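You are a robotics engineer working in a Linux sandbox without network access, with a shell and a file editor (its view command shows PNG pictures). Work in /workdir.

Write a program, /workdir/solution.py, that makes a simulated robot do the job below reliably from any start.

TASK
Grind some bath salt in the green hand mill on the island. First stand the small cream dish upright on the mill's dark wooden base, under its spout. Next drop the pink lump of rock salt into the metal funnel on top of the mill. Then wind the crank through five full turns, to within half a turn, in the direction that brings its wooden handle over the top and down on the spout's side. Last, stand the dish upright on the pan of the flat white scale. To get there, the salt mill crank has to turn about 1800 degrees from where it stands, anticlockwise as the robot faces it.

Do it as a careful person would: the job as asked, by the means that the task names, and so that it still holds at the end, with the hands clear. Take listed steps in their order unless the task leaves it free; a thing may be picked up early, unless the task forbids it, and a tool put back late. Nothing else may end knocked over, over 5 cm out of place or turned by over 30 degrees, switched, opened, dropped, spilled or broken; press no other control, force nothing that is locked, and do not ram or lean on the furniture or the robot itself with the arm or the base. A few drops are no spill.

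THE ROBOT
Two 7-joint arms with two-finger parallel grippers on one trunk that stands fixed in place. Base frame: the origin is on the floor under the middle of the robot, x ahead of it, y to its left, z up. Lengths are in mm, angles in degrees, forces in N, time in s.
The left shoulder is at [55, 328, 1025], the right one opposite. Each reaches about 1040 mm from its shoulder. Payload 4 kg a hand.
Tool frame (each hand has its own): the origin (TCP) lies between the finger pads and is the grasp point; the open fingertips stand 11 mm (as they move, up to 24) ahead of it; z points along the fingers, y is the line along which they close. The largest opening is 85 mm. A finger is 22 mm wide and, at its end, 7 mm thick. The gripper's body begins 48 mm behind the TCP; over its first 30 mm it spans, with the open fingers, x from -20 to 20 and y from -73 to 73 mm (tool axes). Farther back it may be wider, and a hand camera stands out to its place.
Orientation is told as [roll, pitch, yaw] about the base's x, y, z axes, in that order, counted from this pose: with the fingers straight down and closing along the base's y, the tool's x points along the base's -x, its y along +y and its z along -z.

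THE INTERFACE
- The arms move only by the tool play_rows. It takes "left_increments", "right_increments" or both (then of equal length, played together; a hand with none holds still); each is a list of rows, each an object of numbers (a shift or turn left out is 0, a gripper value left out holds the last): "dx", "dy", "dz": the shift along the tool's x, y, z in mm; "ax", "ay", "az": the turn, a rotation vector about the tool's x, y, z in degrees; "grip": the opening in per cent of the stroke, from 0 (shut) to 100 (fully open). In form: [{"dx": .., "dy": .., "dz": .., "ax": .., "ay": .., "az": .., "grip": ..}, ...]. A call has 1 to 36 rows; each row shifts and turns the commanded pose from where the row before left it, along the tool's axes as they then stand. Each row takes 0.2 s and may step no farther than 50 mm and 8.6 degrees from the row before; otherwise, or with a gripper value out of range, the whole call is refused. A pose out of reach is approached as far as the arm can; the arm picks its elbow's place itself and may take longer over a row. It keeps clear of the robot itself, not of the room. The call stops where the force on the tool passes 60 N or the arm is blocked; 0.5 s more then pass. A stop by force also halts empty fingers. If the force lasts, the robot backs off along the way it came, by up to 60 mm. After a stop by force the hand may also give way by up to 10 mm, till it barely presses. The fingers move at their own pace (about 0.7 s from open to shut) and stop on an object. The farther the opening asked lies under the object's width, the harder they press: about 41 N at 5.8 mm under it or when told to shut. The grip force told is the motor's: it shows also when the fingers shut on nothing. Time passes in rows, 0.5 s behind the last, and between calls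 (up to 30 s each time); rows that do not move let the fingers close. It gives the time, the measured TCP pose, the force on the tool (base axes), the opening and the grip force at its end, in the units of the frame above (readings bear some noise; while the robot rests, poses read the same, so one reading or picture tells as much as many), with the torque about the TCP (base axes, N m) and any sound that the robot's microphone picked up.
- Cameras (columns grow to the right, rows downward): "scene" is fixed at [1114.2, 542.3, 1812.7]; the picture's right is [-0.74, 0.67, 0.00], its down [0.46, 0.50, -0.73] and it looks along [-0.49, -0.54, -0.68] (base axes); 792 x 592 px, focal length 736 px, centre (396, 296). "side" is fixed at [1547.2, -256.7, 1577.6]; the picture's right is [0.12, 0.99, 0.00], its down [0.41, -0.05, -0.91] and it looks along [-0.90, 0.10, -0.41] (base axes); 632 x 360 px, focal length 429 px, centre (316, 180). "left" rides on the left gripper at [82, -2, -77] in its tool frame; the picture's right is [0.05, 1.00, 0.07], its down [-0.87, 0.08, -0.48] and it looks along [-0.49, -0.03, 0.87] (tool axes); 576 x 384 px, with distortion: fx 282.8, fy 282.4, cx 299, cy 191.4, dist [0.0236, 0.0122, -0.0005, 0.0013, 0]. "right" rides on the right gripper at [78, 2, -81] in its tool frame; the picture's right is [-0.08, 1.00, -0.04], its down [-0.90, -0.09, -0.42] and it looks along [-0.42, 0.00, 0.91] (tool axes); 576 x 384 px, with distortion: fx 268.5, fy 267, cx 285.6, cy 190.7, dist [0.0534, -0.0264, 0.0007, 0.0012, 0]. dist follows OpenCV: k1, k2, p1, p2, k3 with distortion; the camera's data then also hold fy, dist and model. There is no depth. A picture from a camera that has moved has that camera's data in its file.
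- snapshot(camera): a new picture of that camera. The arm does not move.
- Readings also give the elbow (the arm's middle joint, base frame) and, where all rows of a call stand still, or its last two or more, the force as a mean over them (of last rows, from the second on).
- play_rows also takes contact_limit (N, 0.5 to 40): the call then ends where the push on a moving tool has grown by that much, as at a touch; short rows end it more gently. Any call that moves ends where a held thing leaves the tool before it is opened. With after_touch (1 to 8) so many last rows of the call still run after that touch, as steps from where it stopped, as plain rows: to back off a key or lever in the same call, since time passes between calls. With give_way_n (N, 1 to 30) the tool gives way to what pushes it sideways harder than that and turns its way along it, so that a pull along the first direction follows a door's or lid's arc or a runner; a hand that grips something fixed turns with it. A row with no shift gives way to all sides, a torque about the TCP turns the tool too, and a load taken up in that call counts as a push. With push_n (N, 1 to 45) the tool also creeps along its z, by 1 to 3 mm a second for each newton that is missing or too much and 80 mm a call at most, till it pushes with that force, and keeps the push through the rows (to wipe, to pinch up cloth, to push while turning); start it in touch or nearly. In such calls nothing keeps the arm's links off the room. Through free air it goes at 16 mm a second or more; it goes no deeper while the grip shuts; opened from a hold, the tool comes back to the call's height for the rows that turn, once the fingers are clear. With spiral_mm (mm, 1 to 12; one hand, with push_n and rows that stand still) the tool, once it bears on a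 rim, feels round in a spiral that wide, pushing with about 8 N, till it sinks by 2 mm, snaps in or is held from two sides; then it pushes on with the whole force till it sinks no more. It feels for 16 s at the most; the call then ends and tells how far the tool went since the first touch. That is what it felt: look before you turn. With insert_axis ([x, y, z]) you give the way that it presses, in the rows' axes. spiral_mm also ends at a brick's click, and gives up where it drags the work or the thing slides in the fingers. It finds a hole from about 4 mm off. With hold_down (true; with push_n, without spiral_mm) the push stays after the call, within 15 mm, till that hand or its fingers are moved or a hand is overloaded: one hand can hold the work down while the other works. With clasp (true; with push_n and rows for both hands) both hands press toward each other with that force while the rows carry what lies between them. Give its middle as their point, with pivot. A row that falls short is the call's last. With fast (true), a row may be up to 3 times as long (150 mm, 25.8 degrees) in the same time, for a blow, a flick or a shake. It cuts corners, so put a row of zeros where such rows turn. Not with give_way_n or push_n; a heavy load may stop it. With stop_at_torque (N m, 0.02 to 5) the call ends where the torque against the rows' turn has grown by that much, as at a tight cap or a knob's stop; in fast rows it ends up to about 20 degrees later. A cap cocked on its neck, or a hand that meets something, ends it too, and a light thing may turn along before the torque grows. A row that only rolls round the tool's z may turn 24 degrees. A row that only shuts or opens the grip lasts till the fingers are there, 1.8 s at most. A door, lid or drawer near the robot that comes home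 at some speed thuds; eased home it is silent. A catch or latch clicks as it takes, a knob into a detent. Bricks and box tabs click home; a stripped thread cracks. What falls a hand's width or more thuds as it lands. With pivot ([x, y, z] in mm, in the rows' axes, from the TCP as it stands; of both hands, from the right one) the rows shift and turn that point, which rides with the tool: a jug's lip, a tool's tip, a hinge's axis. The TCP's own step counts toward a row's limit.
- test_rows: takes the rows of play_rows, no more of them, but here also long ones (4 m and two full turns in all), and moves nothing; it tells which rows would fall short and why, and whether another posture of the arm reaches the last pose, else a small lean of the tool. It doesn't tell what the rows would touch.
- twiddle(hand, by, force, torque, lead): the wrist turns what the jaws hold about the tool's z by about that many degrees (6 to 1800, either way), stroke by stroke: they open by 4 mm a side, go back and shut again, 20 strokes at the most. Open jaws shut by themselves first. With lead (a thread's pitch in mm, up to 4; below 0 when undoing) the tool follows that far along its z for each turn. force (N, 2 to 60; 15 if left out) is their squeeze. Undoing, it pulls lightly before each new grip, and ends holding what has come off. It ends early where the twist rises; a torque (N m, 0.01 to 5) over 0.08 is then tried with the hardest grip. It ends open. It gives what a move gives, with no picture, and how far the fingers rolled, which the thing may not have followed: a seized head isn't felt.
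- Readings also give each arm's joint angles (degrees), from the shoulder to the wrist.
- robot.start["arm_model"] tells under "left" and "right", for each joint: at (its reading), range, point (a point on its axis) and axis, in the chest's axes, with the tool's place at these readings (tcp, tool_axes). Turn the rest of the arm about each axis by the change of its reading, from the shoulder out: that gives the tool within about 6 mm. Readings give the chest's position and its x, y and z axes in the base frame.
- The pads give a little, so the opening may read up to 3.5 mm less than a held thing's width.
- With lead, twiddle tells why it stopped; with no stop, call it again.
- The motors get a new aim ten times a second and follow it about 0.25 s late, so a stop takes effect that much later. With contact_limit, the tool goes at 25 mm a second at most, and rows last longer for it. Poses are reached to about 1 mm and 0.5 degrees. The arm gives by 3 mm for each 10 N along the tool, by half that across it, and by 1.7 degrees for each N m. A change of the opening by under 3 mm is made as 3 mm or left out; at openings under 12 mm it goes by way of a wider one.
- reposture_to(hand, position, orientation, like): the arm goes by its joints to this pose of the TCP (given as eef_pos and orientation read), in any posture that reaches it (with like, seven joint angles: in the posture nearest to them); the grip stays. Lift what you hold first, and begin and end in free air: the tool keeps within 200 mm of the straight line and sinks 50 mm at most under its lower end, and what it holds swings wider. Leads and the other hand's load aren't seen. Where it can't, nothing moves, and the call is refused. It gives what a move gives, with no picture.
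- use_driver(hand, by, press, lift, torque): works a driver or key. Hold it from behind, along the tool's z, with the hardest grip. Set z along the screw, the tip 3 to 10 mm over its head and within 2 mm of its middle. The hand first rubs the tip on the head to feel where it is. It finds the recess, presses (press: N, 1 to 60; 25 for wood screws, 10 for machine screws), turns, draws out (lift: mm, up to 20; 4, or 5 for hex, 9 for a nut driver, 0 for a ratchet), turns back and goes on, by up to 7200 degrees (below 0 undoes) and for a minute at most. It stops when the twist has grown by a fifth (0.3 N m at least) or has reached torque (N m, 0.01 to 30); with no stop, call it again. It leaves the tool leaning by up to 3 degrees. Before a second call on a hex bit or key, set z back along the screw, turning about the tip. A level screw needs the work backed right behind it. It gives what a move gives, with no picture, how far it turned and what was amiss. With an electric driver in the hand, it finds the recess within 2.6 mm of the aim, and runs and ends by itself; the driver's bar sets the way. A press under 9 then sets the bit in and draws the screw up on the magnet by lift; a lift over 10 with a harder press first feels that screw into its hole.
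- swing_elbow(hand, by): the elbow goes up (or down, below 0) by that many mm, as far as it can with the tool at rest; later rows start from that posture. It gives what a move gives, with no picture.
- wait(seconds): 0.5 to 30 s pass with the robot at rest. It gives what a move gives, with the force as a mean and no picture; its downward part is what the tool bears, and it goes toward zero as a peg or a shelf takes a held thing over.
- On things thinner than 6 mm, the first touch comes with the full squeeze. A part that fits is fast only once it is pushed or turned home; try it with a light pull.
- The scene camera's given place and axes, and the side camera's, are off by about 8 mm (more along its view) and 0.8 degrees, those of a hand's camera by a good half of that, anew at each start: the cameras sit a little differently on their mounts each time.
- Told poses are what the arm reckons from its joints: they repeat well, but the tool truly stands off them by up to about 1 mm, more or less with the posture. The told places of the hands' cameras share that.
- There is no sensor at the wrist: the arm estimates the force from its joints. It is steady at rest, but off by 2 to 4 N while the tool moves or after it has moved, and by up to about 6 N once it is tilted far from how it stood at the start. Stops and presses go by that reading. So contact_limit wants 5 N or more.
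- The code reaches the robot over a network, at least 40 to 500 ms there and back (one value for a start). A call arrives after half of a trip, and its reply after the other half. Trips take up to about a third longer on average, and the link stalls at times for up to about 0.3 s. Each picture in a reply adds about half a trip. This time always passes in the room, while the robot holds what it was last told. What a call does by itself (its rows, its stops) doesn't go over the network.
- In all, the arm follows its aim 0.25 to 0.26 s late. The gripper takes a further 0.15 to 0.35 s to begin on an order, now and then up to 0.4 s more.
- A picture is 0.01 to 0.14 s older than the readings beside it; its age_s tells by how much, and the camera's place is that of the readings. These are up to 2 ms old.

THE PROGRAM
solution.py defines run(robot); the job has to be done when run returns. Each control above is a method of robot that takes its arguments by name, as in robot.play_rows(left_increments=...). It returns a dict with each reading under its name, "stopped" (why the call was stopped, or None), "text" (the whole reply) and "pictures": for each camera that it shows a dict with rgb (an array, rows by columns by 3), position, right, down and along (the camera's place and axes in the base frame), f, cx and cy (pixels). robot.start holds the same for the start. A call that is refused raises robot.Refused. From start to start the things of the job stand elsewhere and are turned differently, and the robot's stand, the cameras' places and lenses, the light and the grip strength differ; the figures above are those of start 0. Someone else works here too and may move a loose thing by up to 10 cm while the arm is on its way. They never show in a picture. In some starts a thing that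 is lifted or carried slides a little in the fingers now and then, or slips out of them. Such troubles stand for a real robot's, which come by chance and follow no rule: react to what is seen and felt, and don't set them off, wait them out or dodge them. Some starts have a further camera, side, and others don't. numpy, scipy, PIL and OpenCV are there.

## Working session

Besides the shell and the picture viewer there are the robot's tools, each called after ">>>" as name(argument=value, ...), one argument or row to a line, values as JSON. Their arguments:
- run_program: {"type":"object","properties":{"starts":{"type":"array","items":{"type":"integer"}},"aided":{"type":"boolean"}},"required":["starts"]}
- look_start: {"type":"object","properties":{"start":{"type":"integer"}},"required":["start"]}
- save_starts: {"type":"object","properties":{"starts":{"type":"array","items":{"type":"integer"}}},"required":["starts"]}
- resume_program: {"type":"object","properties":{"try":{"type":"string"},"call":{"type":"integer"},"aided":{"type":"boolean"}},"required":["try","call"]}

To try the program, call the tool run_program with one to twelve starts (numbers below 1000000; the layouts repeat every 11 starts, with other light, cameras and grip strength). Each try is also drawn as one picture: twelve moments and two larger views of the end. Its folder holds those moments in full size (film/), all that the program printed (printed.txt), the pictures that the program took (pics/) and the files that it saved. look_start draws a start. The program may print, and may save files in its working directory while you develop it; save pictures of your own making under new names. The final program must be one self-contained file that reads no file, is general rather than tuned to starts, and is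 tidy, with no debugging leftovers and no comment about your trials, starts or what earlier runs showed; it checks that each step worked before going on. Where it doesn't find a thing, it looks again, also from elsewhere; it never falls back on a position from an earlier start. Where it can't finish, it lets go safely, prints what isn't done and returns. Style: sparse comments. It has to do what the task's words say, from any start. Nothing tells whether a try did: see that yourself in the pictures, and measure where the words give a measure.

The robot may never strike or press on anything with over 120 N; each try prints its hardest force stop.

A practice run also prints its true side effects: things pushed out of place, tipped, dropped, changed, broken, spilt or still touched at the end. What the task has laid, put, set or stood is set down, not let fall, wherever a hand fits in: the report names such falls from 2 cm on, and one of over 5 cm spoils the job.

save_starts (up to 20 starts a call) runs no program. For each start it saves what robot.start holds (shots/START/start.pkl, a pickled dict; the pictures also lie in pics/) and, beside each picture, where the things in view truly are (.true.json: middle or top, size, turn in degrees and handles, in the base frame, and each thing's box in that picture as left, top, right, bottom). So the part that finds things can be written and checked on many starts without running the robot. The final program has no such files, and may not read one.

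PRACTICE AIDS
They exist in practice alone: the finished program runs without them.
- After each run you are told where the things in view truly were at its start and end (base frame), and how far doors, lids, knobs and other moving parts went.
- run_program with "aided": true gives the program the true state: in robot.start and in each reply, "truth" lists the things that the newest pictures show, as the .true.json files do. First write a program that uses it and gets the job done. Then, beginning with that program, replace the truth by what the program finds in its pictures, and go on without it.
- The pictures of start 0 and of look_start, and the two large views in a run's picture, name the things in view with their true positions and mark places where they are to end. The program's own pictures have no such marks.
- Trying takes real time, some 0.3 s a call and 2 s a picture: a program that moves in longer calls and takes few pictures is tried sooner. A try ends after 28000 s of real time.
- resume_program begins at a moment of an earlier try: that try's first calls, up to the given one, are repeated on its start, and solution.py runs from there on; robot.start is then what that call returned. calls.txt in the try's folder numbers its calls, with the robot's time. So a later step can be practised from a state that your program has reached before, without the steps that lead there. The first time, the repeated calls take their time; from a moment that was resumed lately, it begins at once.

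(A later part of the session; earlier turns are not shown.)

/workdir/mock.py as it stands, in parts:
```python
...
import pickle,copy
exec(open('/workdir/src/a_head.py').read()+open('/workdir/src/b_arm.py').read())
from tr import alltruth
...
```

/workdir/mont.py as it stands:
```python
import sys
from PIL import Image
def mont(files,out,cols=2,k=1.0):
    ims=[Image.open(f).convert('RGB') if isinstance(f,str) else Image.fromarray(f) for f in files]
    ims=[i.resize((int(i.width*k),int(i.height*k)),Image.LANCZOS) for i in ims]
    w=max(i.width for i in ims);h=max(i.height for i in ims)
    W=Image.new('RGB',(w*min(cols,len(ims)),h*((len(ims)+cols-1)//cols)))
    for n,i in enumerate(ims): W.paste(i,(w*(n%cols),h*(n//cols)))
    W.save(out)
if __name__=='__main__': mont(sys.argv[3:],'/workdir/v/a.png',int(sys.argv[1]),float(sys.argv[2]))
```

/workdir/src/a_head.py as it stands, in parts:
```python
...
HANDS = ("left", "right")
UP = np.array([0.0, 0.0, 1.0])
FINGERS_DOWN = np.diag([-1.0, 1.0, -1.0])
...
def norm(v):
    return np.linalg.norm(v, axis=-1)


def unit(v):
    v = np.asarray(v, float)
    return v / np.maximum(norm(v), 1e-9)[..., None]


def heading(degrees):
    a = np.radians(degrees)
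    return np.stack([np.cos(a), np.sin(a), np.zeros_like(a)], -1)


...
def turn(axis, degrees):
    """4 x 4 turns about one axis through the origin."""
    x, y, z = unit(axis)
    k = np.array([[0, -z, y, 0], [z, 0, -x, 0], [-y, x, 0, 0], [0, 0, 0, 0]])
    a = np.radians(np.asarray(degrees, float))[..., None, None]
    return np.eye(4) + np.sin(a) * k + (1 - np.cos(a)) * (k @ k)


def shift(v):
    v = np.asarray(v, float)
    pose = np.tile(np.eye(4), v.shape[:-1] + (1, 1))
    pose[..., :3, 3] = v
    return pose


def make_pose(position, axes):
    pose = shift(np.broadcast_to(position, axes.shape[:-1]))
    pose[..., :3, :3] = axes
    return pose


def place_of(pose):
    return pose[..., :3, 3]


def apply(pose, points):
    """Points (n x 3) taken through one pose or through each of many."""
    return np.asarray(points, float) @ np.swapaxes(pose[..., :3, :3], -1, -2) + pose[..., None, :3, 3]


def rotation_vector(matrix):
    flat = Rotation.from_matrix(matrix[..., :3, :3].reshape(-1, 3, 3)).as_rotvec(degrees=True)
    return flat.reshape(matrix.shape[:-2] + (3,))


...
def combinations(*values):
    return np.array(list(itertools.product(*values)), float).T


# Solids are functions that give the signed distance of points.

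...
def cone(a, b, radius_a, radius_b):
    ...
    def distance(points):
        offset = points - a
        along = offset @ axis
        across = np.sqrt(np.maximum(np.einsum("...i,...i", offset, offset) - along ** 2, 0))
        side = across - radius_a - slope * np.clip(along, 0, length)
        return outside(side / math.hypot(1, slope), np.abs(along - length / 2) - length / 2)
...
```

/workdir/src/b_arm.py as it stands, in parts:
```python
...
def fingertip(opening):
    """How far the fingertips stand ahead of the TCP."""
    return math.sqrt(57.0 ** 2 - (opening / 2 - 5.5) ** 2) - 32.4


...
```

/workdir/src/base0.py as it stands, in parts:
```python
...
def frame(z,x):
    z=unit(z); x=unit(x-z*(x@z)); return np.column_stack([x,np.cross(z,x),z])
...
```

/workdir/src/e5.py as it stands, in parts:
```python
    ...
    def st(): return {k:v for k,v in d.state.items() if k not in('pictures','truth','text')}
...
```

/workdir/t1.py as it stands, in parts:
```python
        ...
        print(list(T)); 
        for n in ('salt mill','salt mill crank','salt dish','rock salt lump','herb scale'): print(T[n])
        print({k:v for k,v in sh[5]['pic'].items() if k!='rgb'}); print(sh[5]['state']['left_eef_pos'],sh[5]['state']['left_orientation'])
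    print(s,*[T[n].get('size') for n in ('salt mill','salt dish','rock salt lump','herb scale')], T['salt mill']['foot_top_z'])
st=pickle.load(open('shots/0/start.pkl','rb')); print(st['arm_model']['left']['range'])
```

View /workdir/v/a.png

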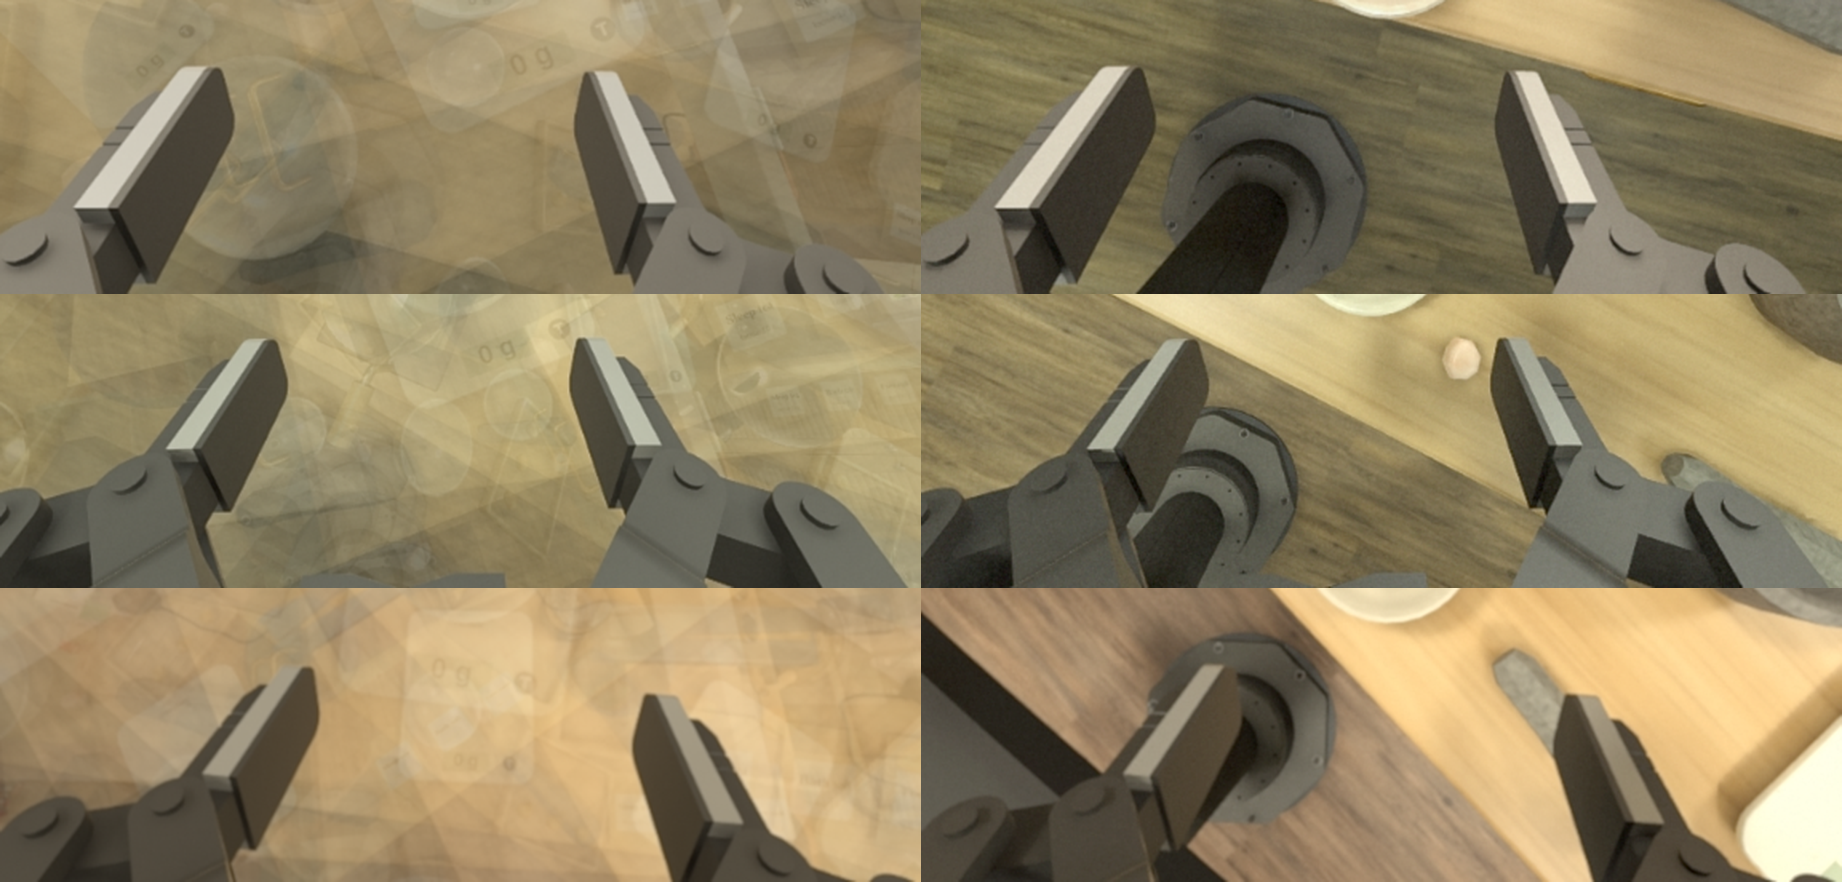

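```bash
cd /workdir; python3 - <<'E'
s=open('src/a_head.py').read()
i=s.index('# Solids are functions')
open('src/old_solids.py','w').write(s[i:])
open('src/a_head.py','w').write(s[:i])
E
cat > src/a_shapes.py <<'E'
# ---------------------------------------------------------------- shapes
# A solid is called with points and gives their signed distance from it.

def outside(*gaps):
    return np.sqrt(sum(np.maximum(g, 0) ** 2 for g in gaps)) + np.minimum(np.maximum.reduce(gaps), 0)


def distance_to(solids, points):
    nearest = np.full(points.shape[:-1], 1e3)
    for solid in solids:
        nearest = np.minimum(nearest, solid(points))
    return nearest


def line(a, b):
    return np.linspace(a, b, 2 + int(1.5 * norm(np.subtract(b, a)) ** 0.5))


class Box:
    def __init__(self, low, high):
        self.ends = np.array([low, high], float)

    def __call__(self, points):
        gap = np.abs(points - self.ends.mean(0)) - np.ptp(self.ends, axis=0) / 2
        return outside(gap[..., 0], gap[..., 1], gap[..., 2])

    def curves(self, eye):
        corners = np.unique(combinations(*self.ends.T).T, axis=0)
        return [line(a, b) for a, b in itertools.combinations(corners, 2) if (a != b).sum() == 1]


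class Cone:
    def __init__(self, a, b, radius_a, radius_b=None):
        self.a, self.b = np.array(a, float), np.array(b, float)
        self.radii = np.array([radius_a, radius_b or radius_a], float)
        self.length, self.axis = norm(self.b - self.a), unit(self.b - self.a)
        self.slope = (self.radii[1] - self.radii[0]) / self.length

    def __call__(self, points):
        offset = points - self.a
        along = offset @ self.axis
        across = np.sqrt(np.maximum(np.einsum("...i,...i", offset, offset) - along ** 2, 0))
        side = across - self.radii[0] - self.slope * np.clip(along, 0, self.length)
        return outside(side / math.hypot(1, self.slope), np.abs(along - self.length / 2) - self.length / 2)

    def curves(self, eye):
        """Both rims and the two lines along which the eye grazes the side."""
        offset = eye - self.a
        sideways = unit(np.cross(self.axis, offset + 1e-3))
        toward = np.cross(sideways, self.axis)
        graze = (self.radii[0] + self.slope * (offset @ self.axis)) / (offset @ toward)

        def rims(angles):
            spokes = np.outer(np.cos(angles), toward) + np.outer(np.sin(angles), sideways)
            return [self.a + self.radii[0] * spokes, self.b + self.radii[1] * spokes]

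        sides = zip(*rims(math.acos(graze) * np.array([-1, 1]))) if abs(graze) < 1 else []
        return rims(np.linspace(0, 2 * np.pi, int(8 * self.radii.max() ** 0.5))) + [line(a, b) for a, b in sides]


class Thing:
    """Parts at a pose; marks are the curves to look for, where they differ from the parts' own."""

    def __init__(self, parts, pose, marks=None, size=1.0):
        self.parts, self.pose, self.marks, self.size = parts, pose, marks, size

    def __call__(self, points):
        return self.size * distance_to(self.parts, self.local(points))

    def local(self, points):
        return (points - self.place) @ self.pose[:3, :3] / self.size

    def at(self, points):
        return self.size * np.asarray(points, float) @ self.pose[:3, :3].T + self.place

    @property
    def place(self):
        return place_of(self.pose)

    def moved(self, pose):
        return Thing(self.parts, pose, self.marks, self.size)

    def edges(self, eye, screens=()):
        """Points on the edges that the eye sees, and the edges' directions."""
        curves = self.marks or [curve for part in self.parts for curve in part.curves(self.local(eye))]
        heads, tails = (self.at(np.vstack([curve[cut] for curve in curves])) for cut in (np.s_[1:], np.s_[:-1]))
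        points = (heads + tails) / 2
        seen = in_sight(points, eye, [self, *screens])
        return points[seen], unit(heads - tails)[seen]


def in_sight(points, eye, screens):
    steps = np.linspace(1, 18, 22)[:, None] ** 2
    return distance_to(screens, points[..., None, :] + steps * unit(eye - points)[..., None, :]).min(-1) > -0.3


def ring(centre, radius):
    return centre + radius * heading(np.linspace(0, 360, int(9 * radius ** 0.5)))


def rectangle(centre, half, trim=0.0):
    corners = centre + np.array([[-1, -1, 0], [1, -1, 0], [1, 1, 0], [-1, 1, 0], [-1, -1, 0]]) * [*half, 0]
    return [line(a + trim * unit(b - a), b - trim * unit(b - a)) for a, b in zip(corners, corners[1:])]


# The mill's x runs along its shaft toward the handle, and its spout points along -y.
SHAFT = np.array([0.0, 40.0, 152.0])
THROW = 90.0
STAND = np.array([0.0, -43.0, 16.0])
BASE = Box([-85, -100, 0], [85, 100, 16])
FUNNEL = Cone([0, 26, 190], [0, 26, 256], 25, 62)
HOUSING = [Box([-30, 43, 16], [30, 81, 140]), Cone(SHAFT - [45, 0, 0], SHAFT + [45, 0, 0], 40),
           Cone([0, 10, 140], [0, -33, 119], 11)]
MILL = [BASE, FUNNEL, *HOUSING]
HANDLE = Cone([86, 0, THROW], [144, 0, THROW], 11)
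CRANK = [HANDLE, Cone([45, 0, 0], [72, 0, 0], 5), Cone([72, 0, 0], [72, 0, THROW], 4.5)]

DISH_RIM = np.array([46.0, 0.0, 40.0])
DISH = [Cone([0, 0, 0], [0, 0, 18], 27, 41), Cone([0, 0, 18], DISH_RIM * UP, 41, DISH_RIM[0])]
DISH_MARKS = [ring(DISH_RIM * UP, DISH_RIM[0])]

LUMP = [Cone([0, 0, 0], [0, 0, 20], 13)]

PAN = np.array([0.0, 18.0, 18.0])
SCALE = [Box([-85, -110, 0], [85, 110, 18])]
SCALE_MARKS = [*rectangle([0, 0, 18], (85, 110), 16), *rectangle([0, -83, 18], (29, 11.5)), ring([55, -85, 18], 9)]

PADS = [Box([-11, side * 42.5, -29], [11, side * 49.5, 5]) for side in (-1, 1)]


E
cat > src/c_view.py <<'E'
# ---------------------------------------------------------------- pictures

def blur(image, sigma):
    return cv2.GaussianBlur(np.asarray(image, np.float32), (0, 0), sigma)


def sample(image, pixels):
    """An image's values at an array of pixels; zero outside it."""
    maps = np.asarray(pixels, np.float32).reshape(len(pixels), -1, 2)
    return cv2.remap(image, maps, None, cv2.INTER_LINEAR).reshape(pixels.shape[:-1] + image.shape[2:])


def camera_pose(picture):
    axes = np.column_stack([picture[name] for name in ("right", "down", "along")])
    return make_pose(picture["position"], Rotation.from_matrix(axes).as_matrix())


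class Camera:
    """A hand camera; pose is the correction to where it is said to sit."""

    def __init__(self, picture, tool):
        self.mount = np.linalg.inv(tool) @ camera_pose(picture)
        self.focal = np.array([picture["f"], picture.get("fy", picture["f"])])
        self.centre = np.array([picture["cx"], picture["cy"]]) - 0.5
        self.distortion = picture.get("dist", np.zeros(5))
        self.shape = picture["rgb"].shape[:2]
        self.pose, self.size = np.eye(4), 1.0

    def project(self, points):
        """Pixels of points given in the camera's own frame."""
        x, y = np.moveaxis(points[..., :2] / np.maximum(points[..., 2:], 1.0), -1, 0)
        k1, k2, p1, p2, k3 = self.distortion
        r = np.minimum(x * x + y * y, 2.5)
        gain = 1 + r * (k1 + r * (k2 + r * k3)) + 2 * np.clip(p1 * y + p2 * x, -0.1, 0.1)
        return self.centre + self.focal * np.stack([x * gain + p2 * r, y * gain + p1 * r], -1)

    def past_fingers(self, opening):
        """One where the picture shows the room, zero where it shows the hand."""
        mask = np.ones(self.shape, np.float32)
        pad, tip = opening / 2, fingertip(opening)
        blocks = [((-13, 13), (pad - 2, pad + 15), (tip - 40, tip - 2)),
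                  ((-21, 21), (pad - 3, pad + 40), (tip - 60, tip - 39)),
                  ((-30, 30), (-1, 75), (-70, -62))]
        for block, side in itertools.product(blocks, (-1, 1)):
            corners = apply(np.linalg.inv(self.mount @ self.pose), combinations(*block).T * [1, side, 1])
            cv2.fillConvexPoly(mask, cv2.convexHull(self.project(corners).astype(np.int32)), 0)
        return mask


class View:
    def __init__(self, camera, rgb, told, opening=None):
        self.camera, self.told = camera, told
        self.rgb = blur(rgb, 0.7)
        self.open = np.ones(camera.shape, np.float32) if opening is None else camera.past_fingers(opening)

    @property
    def pose(self):
        return self.told @ self.camera.pose

    @property
    def eye(self):
        return place_of(self.pose)

    def project(self, points):
        return self.camera.project((points - self.eye) @ self.pose[:3, :3])

    def colours(self, points):
        """The colours at the points, and which of the points are in the picture."""
        pixels = self.project(points)
        return sample(self.rgb, pixels), sample(self.open, pixels) > 0.99

    def match(self, thing, reach, screens=()):
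        """Points on a thing's edges; for each its pixels per mm across the edge, its gap to the seen edge, its weight."""
        points, directions = thing.edges(self.eye, screens)
        shown = self.colours(points)[1] if len(points) else []
        points, directions = points[shown], directions[shown]
        if not len(points):
            return points, points, np.zeros(0), np.zeros(0)
        pixels = self.project(points)
        rates = (self.project(points[:, None] + 0.1 * np.eye(3)) - pixels[:, None]) / 0.1
        along = unit(np.einsum("ni,nij->nj", directions, rates))
        across = along[:, ::-1] * [-1, 1]
        steps = np.arange(-2 * reach, 2 * reach + 0.1, 0.5)
        scan = pixels[:, None] + steps[:, None] * across[:, None]
        profile = np.mean([sample(self.rgb, scan + k * along[:, None]) for k in (-1.5, 0, 1.5)], 0)
        change = norm(np.gradient(profile, 0.5, axis=1))
        before, peak, after = change[:, :-2], change[:, 1:-1], change[:, 2:]
        contrast = peak / (profile[:, 1:-1].mean(-1) + 30)
        usable = ndimage.minimum_filter1d(sample(self.open, scan), 5, axis=1)[:, 1:-1] > 0.99
        weight = usable * (peak > before) * (peak >= after) * contrast ** 2 / (contrast ** 2 + 0.05 ** 2)
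        gaps = steps[1:-1] + 0.25 * (after - before) / np.maximum(2 * peak - before - after, 1e-3)
        best = np.arange(len(points)), (weight * np.exp(-0.5 * (steps[1:-1] / reach) ** 2)).argmax(1)
        return points, np.einsum("nij,nj->ni", rates, across), gaps[best], weight[best]

    def agreement(self, thing, screens=()):
        """The share of a thing's edges that the picture bears out."""
        gaps, weights = self.match(thing, 1.5, screens)[2:]
        return np.sum(weights * np.exp(-0.5 * (gaps / 1.2) ** 2)) / (len(gaps) + 5)


def leverage(points, rates, pose):
    """Pixels that edge points move for a shift (mm), a turn (degrees) and a growth (per cent) at the pose."""
    arms, rates = (points - place_of(pose)) @ pose[:3, :3], rates @ pose[:3, :3]
    return np.column_stack([rates, np.radians(np.cross(arms, rates)), np.sum(arms * rates, 1) / 100])


def fit(sightings, spreads, reaches=(6, 4, 3, 2, 1.5), screens=()):
    """Moves things and cameras, each within its spread, till the things' edges lie on those in the views."""
    spread = np.concatenate(list(spreads.values()))
    taken = np.zeros(len(spread))
    for reach in reaches:
        rows, gaps, weights = [], [], []
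        for view, thing in sightings:
            points, rates, gap, weight = view.match(thing, reach, screens)
            blocks = {thing: leverage(points, rates, thing.pose), view.camera: -leverage(points, rates, view.pose)}
            rows.append(spread * np.hstack([blocks.get(free, np.zeros((len(gap), 7))) for free in spreads]))
            gaps.append(gap)
            weights.append(weight)
        rows, gaps, weights = map(np.concatenate, (rows, gaps, weights))
        step = np.zeros(len(spread))
        for scale in reach * np.array([2, 1, 0.6, 0.4, 0.4]):
            trust = rows.T * (0.3 * weights / (1 + ((gaps - rows @ step) / scale) ** 2))
            step = np.linalg.solve(trust @ rows + np.eye(len(step)), trust @ gaps - taken)
        taken += step
        for free, change in zip(spreads, (step * spread).reshape(-1, 7)):
            free.pose = free.pose @ shift(change[:3]) @ turn(change[3:6], norm(change[3:6]))
            free.size *= 1 + change[6] / 100


E
cat > dev.py <<'E'
import pickle,sys,time,os
for f in ('a_head','a_shapes','b_arm','c_view','d_find'):
    if os.path.exists(f'/workdir/src/{f}.py'): exec(compile(open(f'/workdir/src/{f}.py').read(),f,'exec'))
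from mont import mont
np.set_printoptions(suppress=True,precision=1,linewidth=200)
def dbg(*a): pass
def toolof(st,h):
    return make_pose(st[h+'_eef_pos'],Rotation.from_euler('xyz',st[h+'_orientation'],degrees=True).as_matrix()@FINGERS_DOWN)
def tpose(t): return shift([*t['centre'][:2],t['foot_top_z'][0]])@turn(UP,t['yaw'])
def load(s,run='007'):
    sh,T=pickle.load(open(f'/workdir/runs/{run}_start{s}/shots.pkl','rb'))
    cams={x['cam']:Camera(x['pic'],toolof(x['state'],x['cam'])) for x in sh if x['tag']=='start' and x['cam'] in HANDS}
    V=[]
    for x in sh:
        if x['cam'] in HANDS and x['tag']!='start':
            v=View(cams[x['cam']],x['pic']['rgb'],camera_pose(x['pic']),85.); v.tag=x['tag']; v.hand=x['cam']; v.raw=x['pic']['rgb']; V.append(v)
    return cams,V,T
def things(T):
    m=Thing(MILL,tpose(T['salt mill']))
    return m,Thing(CRANK,m.pose@shift(SHAFT)),Thing(DISH,tpose(T['salt dish']),DISH_MARKS),Thing(SCALE,tpose(T['herb scale']),SCALE_MARKS)
def draw(v,ths,k=2,crop=None,gam=.7,size=None):
    im=(255*(np.clip(getattr(v,'raw',v.rgb),0,255)/255.)**gam).astype(np.uint8)
    P=[v.project(t.edges(v.eye,ths)[0]) for t in ths]
    o=np.zeros(2)
    if crop is not None:
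        A=np.vstack(P[:crop]); lo=np.maximum(A.min(0)-8,0).astype(int); hi=np.minimum(A.max(0)+8,im.shape[1::-1]).astype(int)
        if (hi-lo).min()>5: im=im[lo[1]:hi[1],lo[0]:hi[0]]; o=lo
    if size: k=size/max(im.shape[:2])
    im=cv2.resize(im,None,fx=k,fy=k,interpolation=cv2.INTER_CUBIC)
    for p in P:
        for q in p:
            if np.abs(q).max()<5000: cv2.circle(im,tuple(np.round(((q-o+.5)*k-.5)*4).astype(int)),4,(255,0,255),-1,cv2.LINE_AA,2)
    return im
def delta(a,b):
    d=np.linalg.inv(a)@b; return np.r_[place_of(d),rotation_vector(d)]
E
cat > t3.py <<'E'
from dev import *
ims=[]
for s in range(22,33):
    cams,V,T=load(s); m,c,d,sc=things(T); m0,c0,d0,s0=things(T)
    t=time.time()
    sp={cams[h]:[4,4,4,.5,.5,.5,0] for h in HANDS}
    fit([(v,x) for v in V for x in (m,sc,d)],{**sp,m:[.3,.3,.3,0,0,.3,0],sc:[.3,.3,.3,0,0,.3,0],d:[.3,.3,.3,0,0,0,0]},screens=[m])
    print(s,round(time.time()-t,1),*[delta(np.eye(4),cams[h].pose) for h in HANDS],delta(m0.pose,m.pose)[[0,1,2,5]],[round(v.agreement(m),2) for v in V if v.tag=='mill'])
    if s in(22,26,28): ims+=[draw(v,[m,c],crop=2,size=620) for v in V if v.tag=='mill']
mont(ims,'v/a.png',3)
E
python3 t3.py
```

```text
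22 0.5 [ 0.6  3.9 -4.   0.2 -0.1 -0.3] [ 3.7 -3.4  0.4  0.   0.1 -0. ] [-0.  -0.3 -0.1 -0.1] [np.float64(0.74), np.float64(0.63)]
23 0.5 [-1.2 -1.2  3.6  0.2  0.   0.3] [ 2.6 -2.6 -3.9 -0.6  0.4 -0.2] [-0.3 -0.  -0.  -0.1] [np.float64(0.63), np.float64(0.64)]
24 0.5 [-0.3 -0.9  1.7  0.5 -0.3 -0.5] [ 0.   5.2 -3.1  0.3 -0.3 -0.2] [-0.2  0.1  0.1 -0.2] [np.float64(0.66), np.float64(0.63)]
25 0.5 [ -4.8   5.8 -16.1  -0.2   0.4  -0. ] [ 3.3 -2.5  2.2  0.  -0.2  0.4] [ 0.1 -0.1 -0.  -0.3] [np.float64(0.72), np.float64(0.68)]
26 0.5 [ 1.  -4.9 -9.1 -0.2 -0.5  0.1] [-2.4  3.1 13.9 -0.4  0.  -0. ] [-0.2  0.3 -0.1 -0.1] [np.float64(0.66), np.float64(0.64)]
27 0.5 [ 0.1 -2.6 13.2  0.6  0.2 -0.2] [ 2.4  2.4  2.5  0.3 -0.2  0.1] [ 0.1  0.3 -0.3  0.1] [np.float64(0.61), np.float64(0.56)]
28 0.5 [ 2.9 -0.5 -5.6 -0.3 -0.3  0.3] [-0.5  0.1 -2.5  0.   0.  -0. ] [-0.1 -0.4  0.1  0.3] [np.float64(0.68), np.float64(0.64)]
29 0.5 [ 0.7  0.1  6.1  0.2  0.2 -0.7] [ 1.1 -1.5 -5.4  0.5 -0.5 -0.3] [-0.1  0.2  0.1  0. ] [np.float64(0.65), np.float64(0.57)]
30 0.5 [-2.8 -1.6 -5.8 -0.   0.2  0.3] [-0.6  2.3  3.2  0.2 -0.  -0.3] [-0.1 -0.1  0.1 -0.2] [np.float64(0.67), np.float64(0.58)]
31 0.5 [-1.   3.8 10.6 -0.1 -0.5 -0.1] [-2.2  0.9 -1.7 -0.1  0.2  0. ] [ 0.2  0.3  0.1 -0.2] [np.float64(0.69), np.float64(0.63)]
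32 0.5 [ 6.8  0.9  4.4 -0.3  0.4  0.2] [-5.  -1.5 -5.2  0.  -0.1 -0.2] [-0.4 -0.  -0.2 -0.3] [np.float64(0.66), np.float64(0.59)]
```

View /workdir/v/a.png

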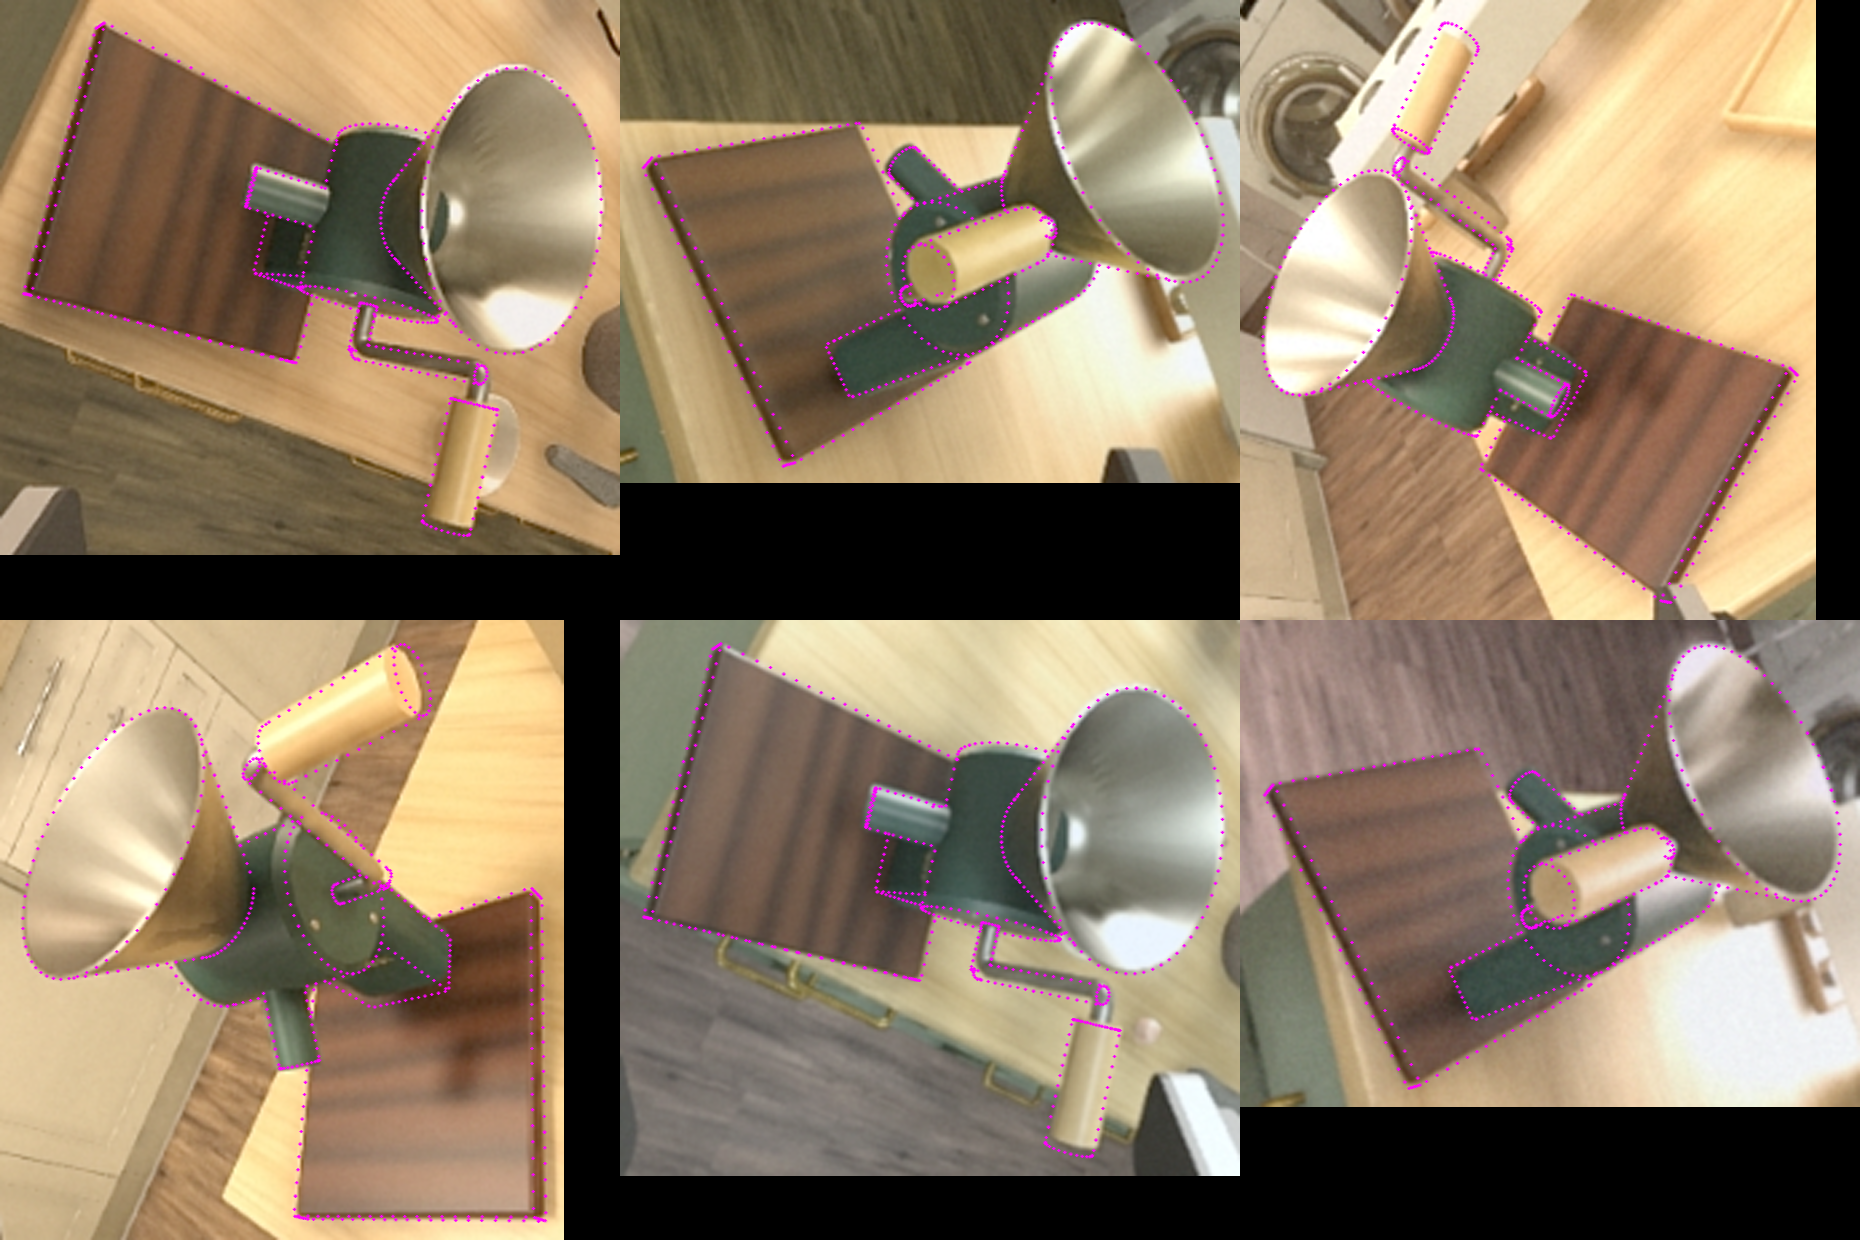

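```bash
cd /workdir; cat > t4.py <<'E'
from dev import *
R={}; ims=[]
for s in range(22,33):
    cams,V,T=load(s); m,c,d,sc=things(T)
    sp={cams[h]:[3,3,8,.4,.4,.4,0] for h in HANDS}
    for k in range(2): fit([(v,x) for v in V for x in (m,sc,d)],{**sp,m:[.2,.2,.2,0,0,.3,0],sc:[.2,.2,.2,0,0,.3,1],d:[.2,.2,.2,0,0,0,1]},screens=[m],reaches=(6,4,3,2,1.5)[2*k:])
    R.setdefault('sizes',[]).append([100*sc.size,100*d.size])
    c.pose=m.pose@shift(SHAFT)
    for nm,t in (('m',m),('c',c)):
        for i,p in enumerate(t.parts):
            x=Thing([p],t.pose.copy()); fit([(v,x) for v in V if v.tag in('mill','survey')],{x:[2,2,2,0,0,0,0]},(2,2,1.5),[lambda q:m(q)+1.5,lambda q:c(q)+1.5]); R.setdefault(nm+str(i),[]).append(delta(t.pose,x.pose)[:3])
    for h in HANDS:
        cam=cams[h]; v=View(cam,np.mean([v.raw for v in V if v.hand==h],0),cam.mount); p=Thing(PADS,np.eye(4))
        fit([(v,p)],{p:[2,2,2,0,0,0,0]},(8,6,4,3,2)); print(s,h,p.place,place_of(cam.pose))
        if s in (25,26,27): ims.append(draw(v,[p],crop=1,size=900))
for k,v in R.items(): print(k,np.mean(v,0),np.std(v,0))
mont(ims,'v/a.png',2)
E
python3 t4.py
```

```text
22 left [0.8 1.3 0.2] [ 0.9  4.3 -4.3]
22 right [ 0.1 -0.6  1.7] [ 4.6 -2.  -0.6]
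23 left [0.3 0.2 0.5] [ 0.6 -0.2  2.9]
23 right [ 1.4 -0.5  0.8] [ 1.9 -1.  -5.3]
24 left [-2.5 -0.8  0.3] [1.4 0.  2.4]
24 right [0.2 0.5 1.6] [-0.4  2.9 -5. ]
25 left [0.7 2.  0.4] [ -4.4   5.8 -17. ]
25 right [1.9 1.3 1.7] [ 5.  -3.   0.3]
26 left [-0.7  0.9  1.5] [  3.4  -4.3 -11.5]
26 right [0.2 0.9 2. ] [-3.   5.2 13.5]
27 left [-0.7  1.8  1.7] [ 2.1 -2.4  9.6]
27 right [-0.4 -1.4 -0.4] [1.6 4.2 1.7]
28 left [2.3 0.6 0.5] [ 2.9 -0.5 -5.8]
28 right [ 1.7 -0.   0.4] [-1.9  0.4 -3.2]
29 left [ 2.7 -0.5  1.2] [0.  0.  6.4]
29 right [0.  0.3 0.5] [ 1.7 -2.6 -5.5]
30 left [1.4 0.4 1.7] [-3.7 -1.  -5.2]
30 right [-0.3 -0.2  2.2] [-1.   2.3  3.1]
31 left [0.8 0.7 0.7] [-2.4  4.3 11.7]
31 right [2.4 0.3 2.2] [-2.5  0.6 -2.4]
32 left [ 1.7 -1.7  1. ] [ 5.4 -1.1  4.9]
32 right [0.7 1.  1.2] [-5.8  1.5 -9.1]
sizes [100.3 104.2] [0.2 0.3]
m0 [-0.   0.3 -0.4] [0.3 0.2 0.7]
m1 [-0.  -0.5  0.2] [0.3 0.3 0.3]
m2 [0.1 2.3 0.6] [0.8 0.7 0.9]
m3 [ 0.4  0.7 -0.5] [0.4 0.5 1.1]
m4 [-0.2 -1.6 -0.7] [0.4 0.3 0.5]
c0 [-1.9 -0.   1.2] [0.5 0.6 0.7]
c1 [0.6 0.8 0.1] [1.3 0.7 0.8]
c2 [-1.6  0.8 -0.2] [0.4 0.4 1. ]
```

View /workdir/v/a.png

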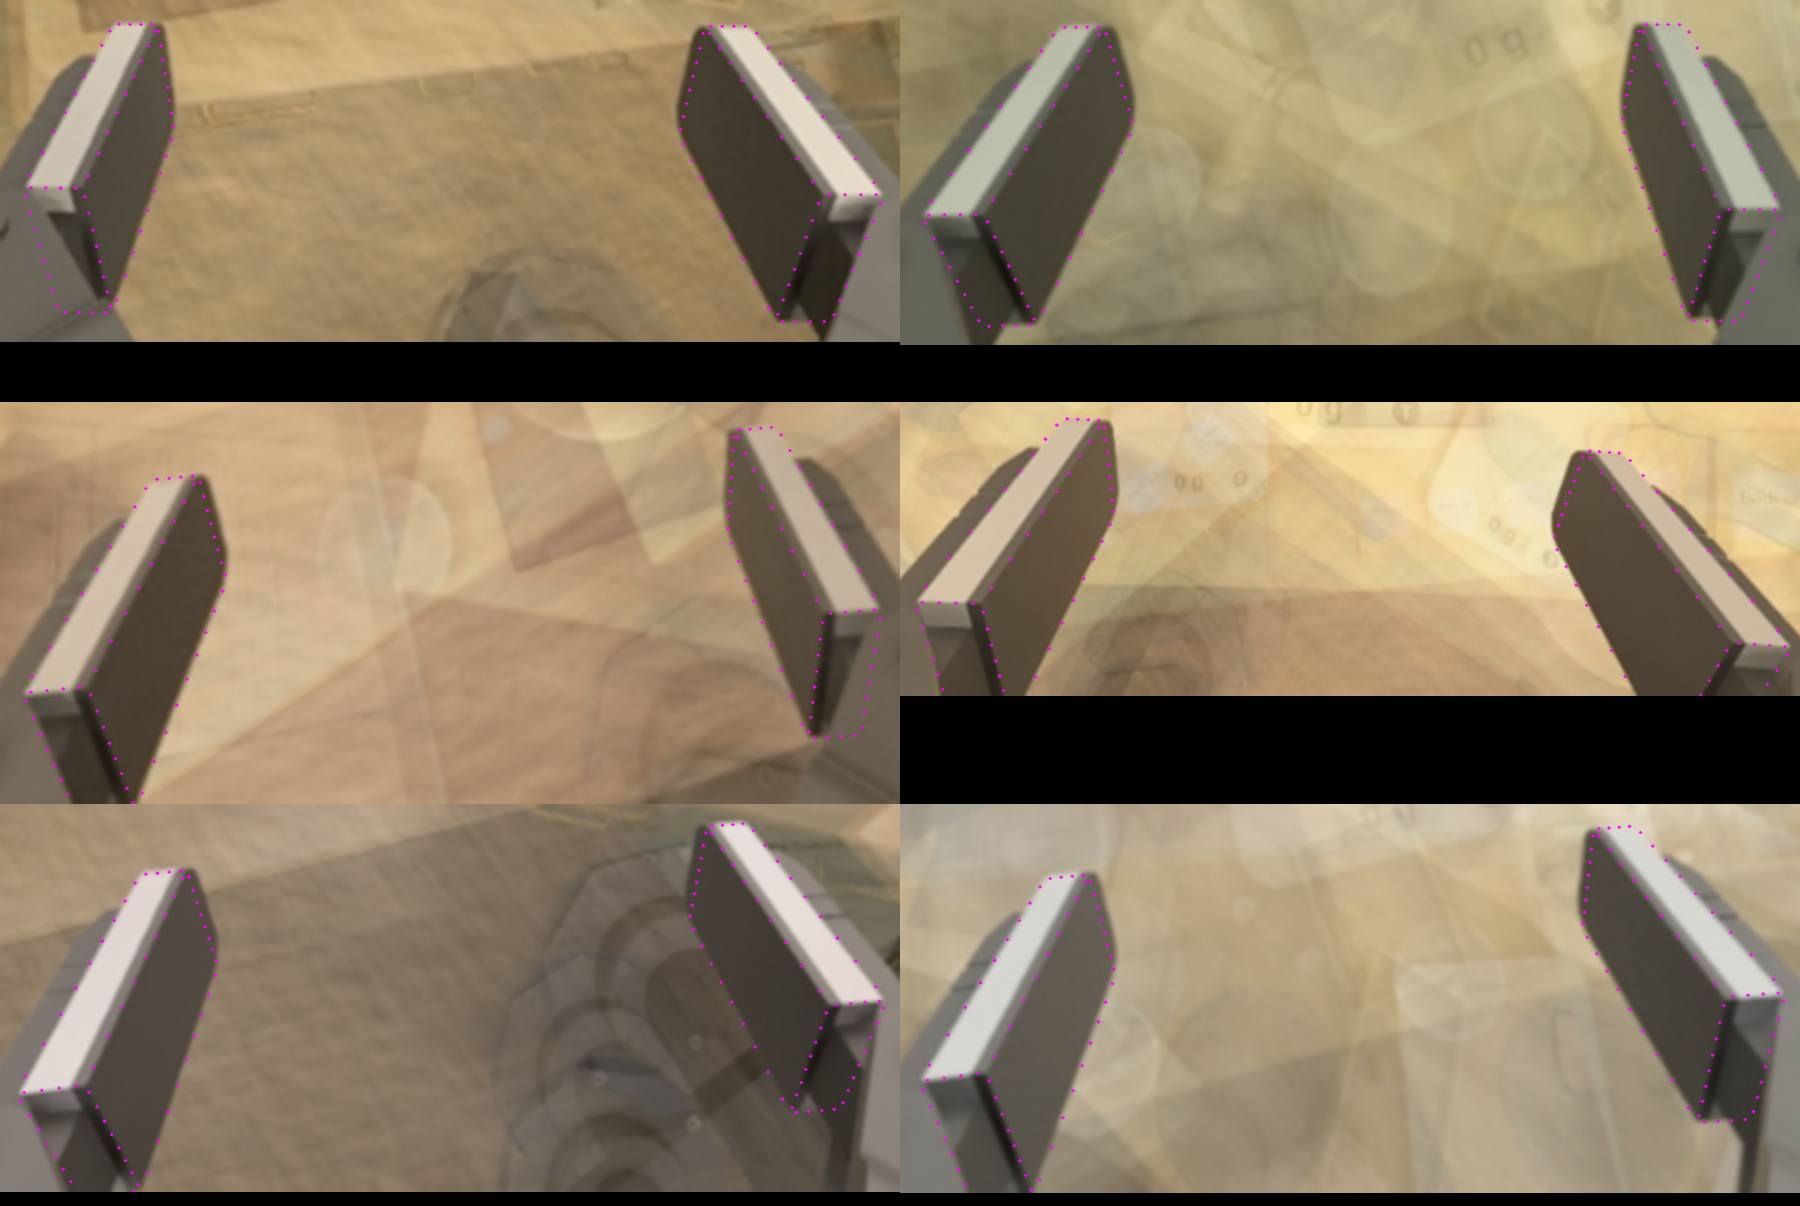

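```bash
cd /workdir; cat > t5.py <<'E'
from dev import *
ims=[]
def med(v,P):
    c,ok=v.colours(P); return np.median(c,0) if ok.all() else None
for s in range(22,33):
    cams,V,T=load(s); m,c,d,sc=things(T)
    sp={cams[h]:[3,3,8,.4,.4,.4,0] for h in HANDS}
    fit([(v,x) for v in V for x in (m,sc,d)],{**sp,d:[.2,.2,.2,0,0,0,1]},screens=[m])
    pickle.dump({h:cams[h].pose for h in HANDS},open(f'v/cal{s}.pkl','wb'))
    l=np.array(T['rock salt lump']['centre']); row=[]; out=[]
    for v in sorted(V,key=lambda v:v.tag!='lump'):
        if v.tag not in('lump','survey'): continue
        a=med(v,ring(l,4)); w=med(v,ring(l-10*UP,28))
        if a is None or w is None or not in_sight(l,v.eye,[m,c]): continue
        g=np.arange(-50,50,.625); X=l+np.stack(np.meshgrid(g,g,[0]),-1)[:,:,0]
        row.append(v.colours(X)[0].astype(np.uint8))
        r=100*np.log(a/w); out.append('%4d%4d%4d|'%(r[0]-r[1],r[2]-r[1],r[1]))
    o2=[]
    for v in V:
        if v.tag in('dish','scale'):
            t=d if v.tag=='dish' else sc
            a=med(v,t.at(ring([0,0,30],30))); cc,ok=v.colours(t.at(ring([0,0,0],65) if t is d else np.vstack(rectangle([0,0,0],(100,125))))); w=np.median(cc[ok],0)
            r=100*np.log(a/w); o2.append('%4d%4d%4d w%4d%4d|'%(r[0]-r[1],r[2]-r[1],r[1],100*np.log(w[0]/w[1]),100*np.log(w[2]/w[1])))
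    print(s,*o2,'  L',*out)
    ims.append(np.vstack((row+[0*row[0]]*3)[:3]))
mont(ims,'v/a.png',11)
E
python3 t5.py
```

```text
22  -13  24  12 w  21 -52|  -19  35  32 w  21 -50|   L    0  19  20|   -5  21  21|    0  22  29|    0  19  24|
23  -16  23  29 w  31 -57|  -18  33  39 w  28 -40|   L    0  25  25|   -3  18  19|   -5  16  21|
24  -12  27  24 w  19 -47|  -19  42  38 w  20 -51|   L    1  23  20|   -2  25  20|    0  27  24|    6   8   5|
25  -14  24  32 w  15 -52|  -17  33  45 w  15 -53|   L   -2  23  23|   -6  21  14|   -7  24  26|    0  14  18|
26  -13  18  17 w  26 -48|  -23  38  23 w  23 -51|   L  -15  29  15|  -21  23  21|  -18  25  23|
27  -14  25  12 w  23 -37|  -19  33  43 w  18 -36|   L   -5  20  20|   -1  17  15|   -3  17  23|
28  -11  21   0 w  18 -36|  -15  37  26 w  19 -38|   L    3  28  10|    0  24  13|    3  23   6|    1  28  11|    5  23   5|
29  -15  25  22 w  25 -54|  -22  35  43 w  27 -56|   L   -9  26  16|  -14  30  19|   -2  28  21|
30  -19  23  27 w  32 -38|  -30  35  33 w  30 -41|   L  -10  26   9|   -3  19   4|   -1  25   0|
31  -13  22  13 w  22 -51|  -16  32  36 w  12 -41|   L   -4  24  17|  -16  28  19|   -7  18  18|
32  -15  25  10 w  20 -47|  -20  43  33 w  21 -53|   L    0  31  14|   -1  33  21|
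```

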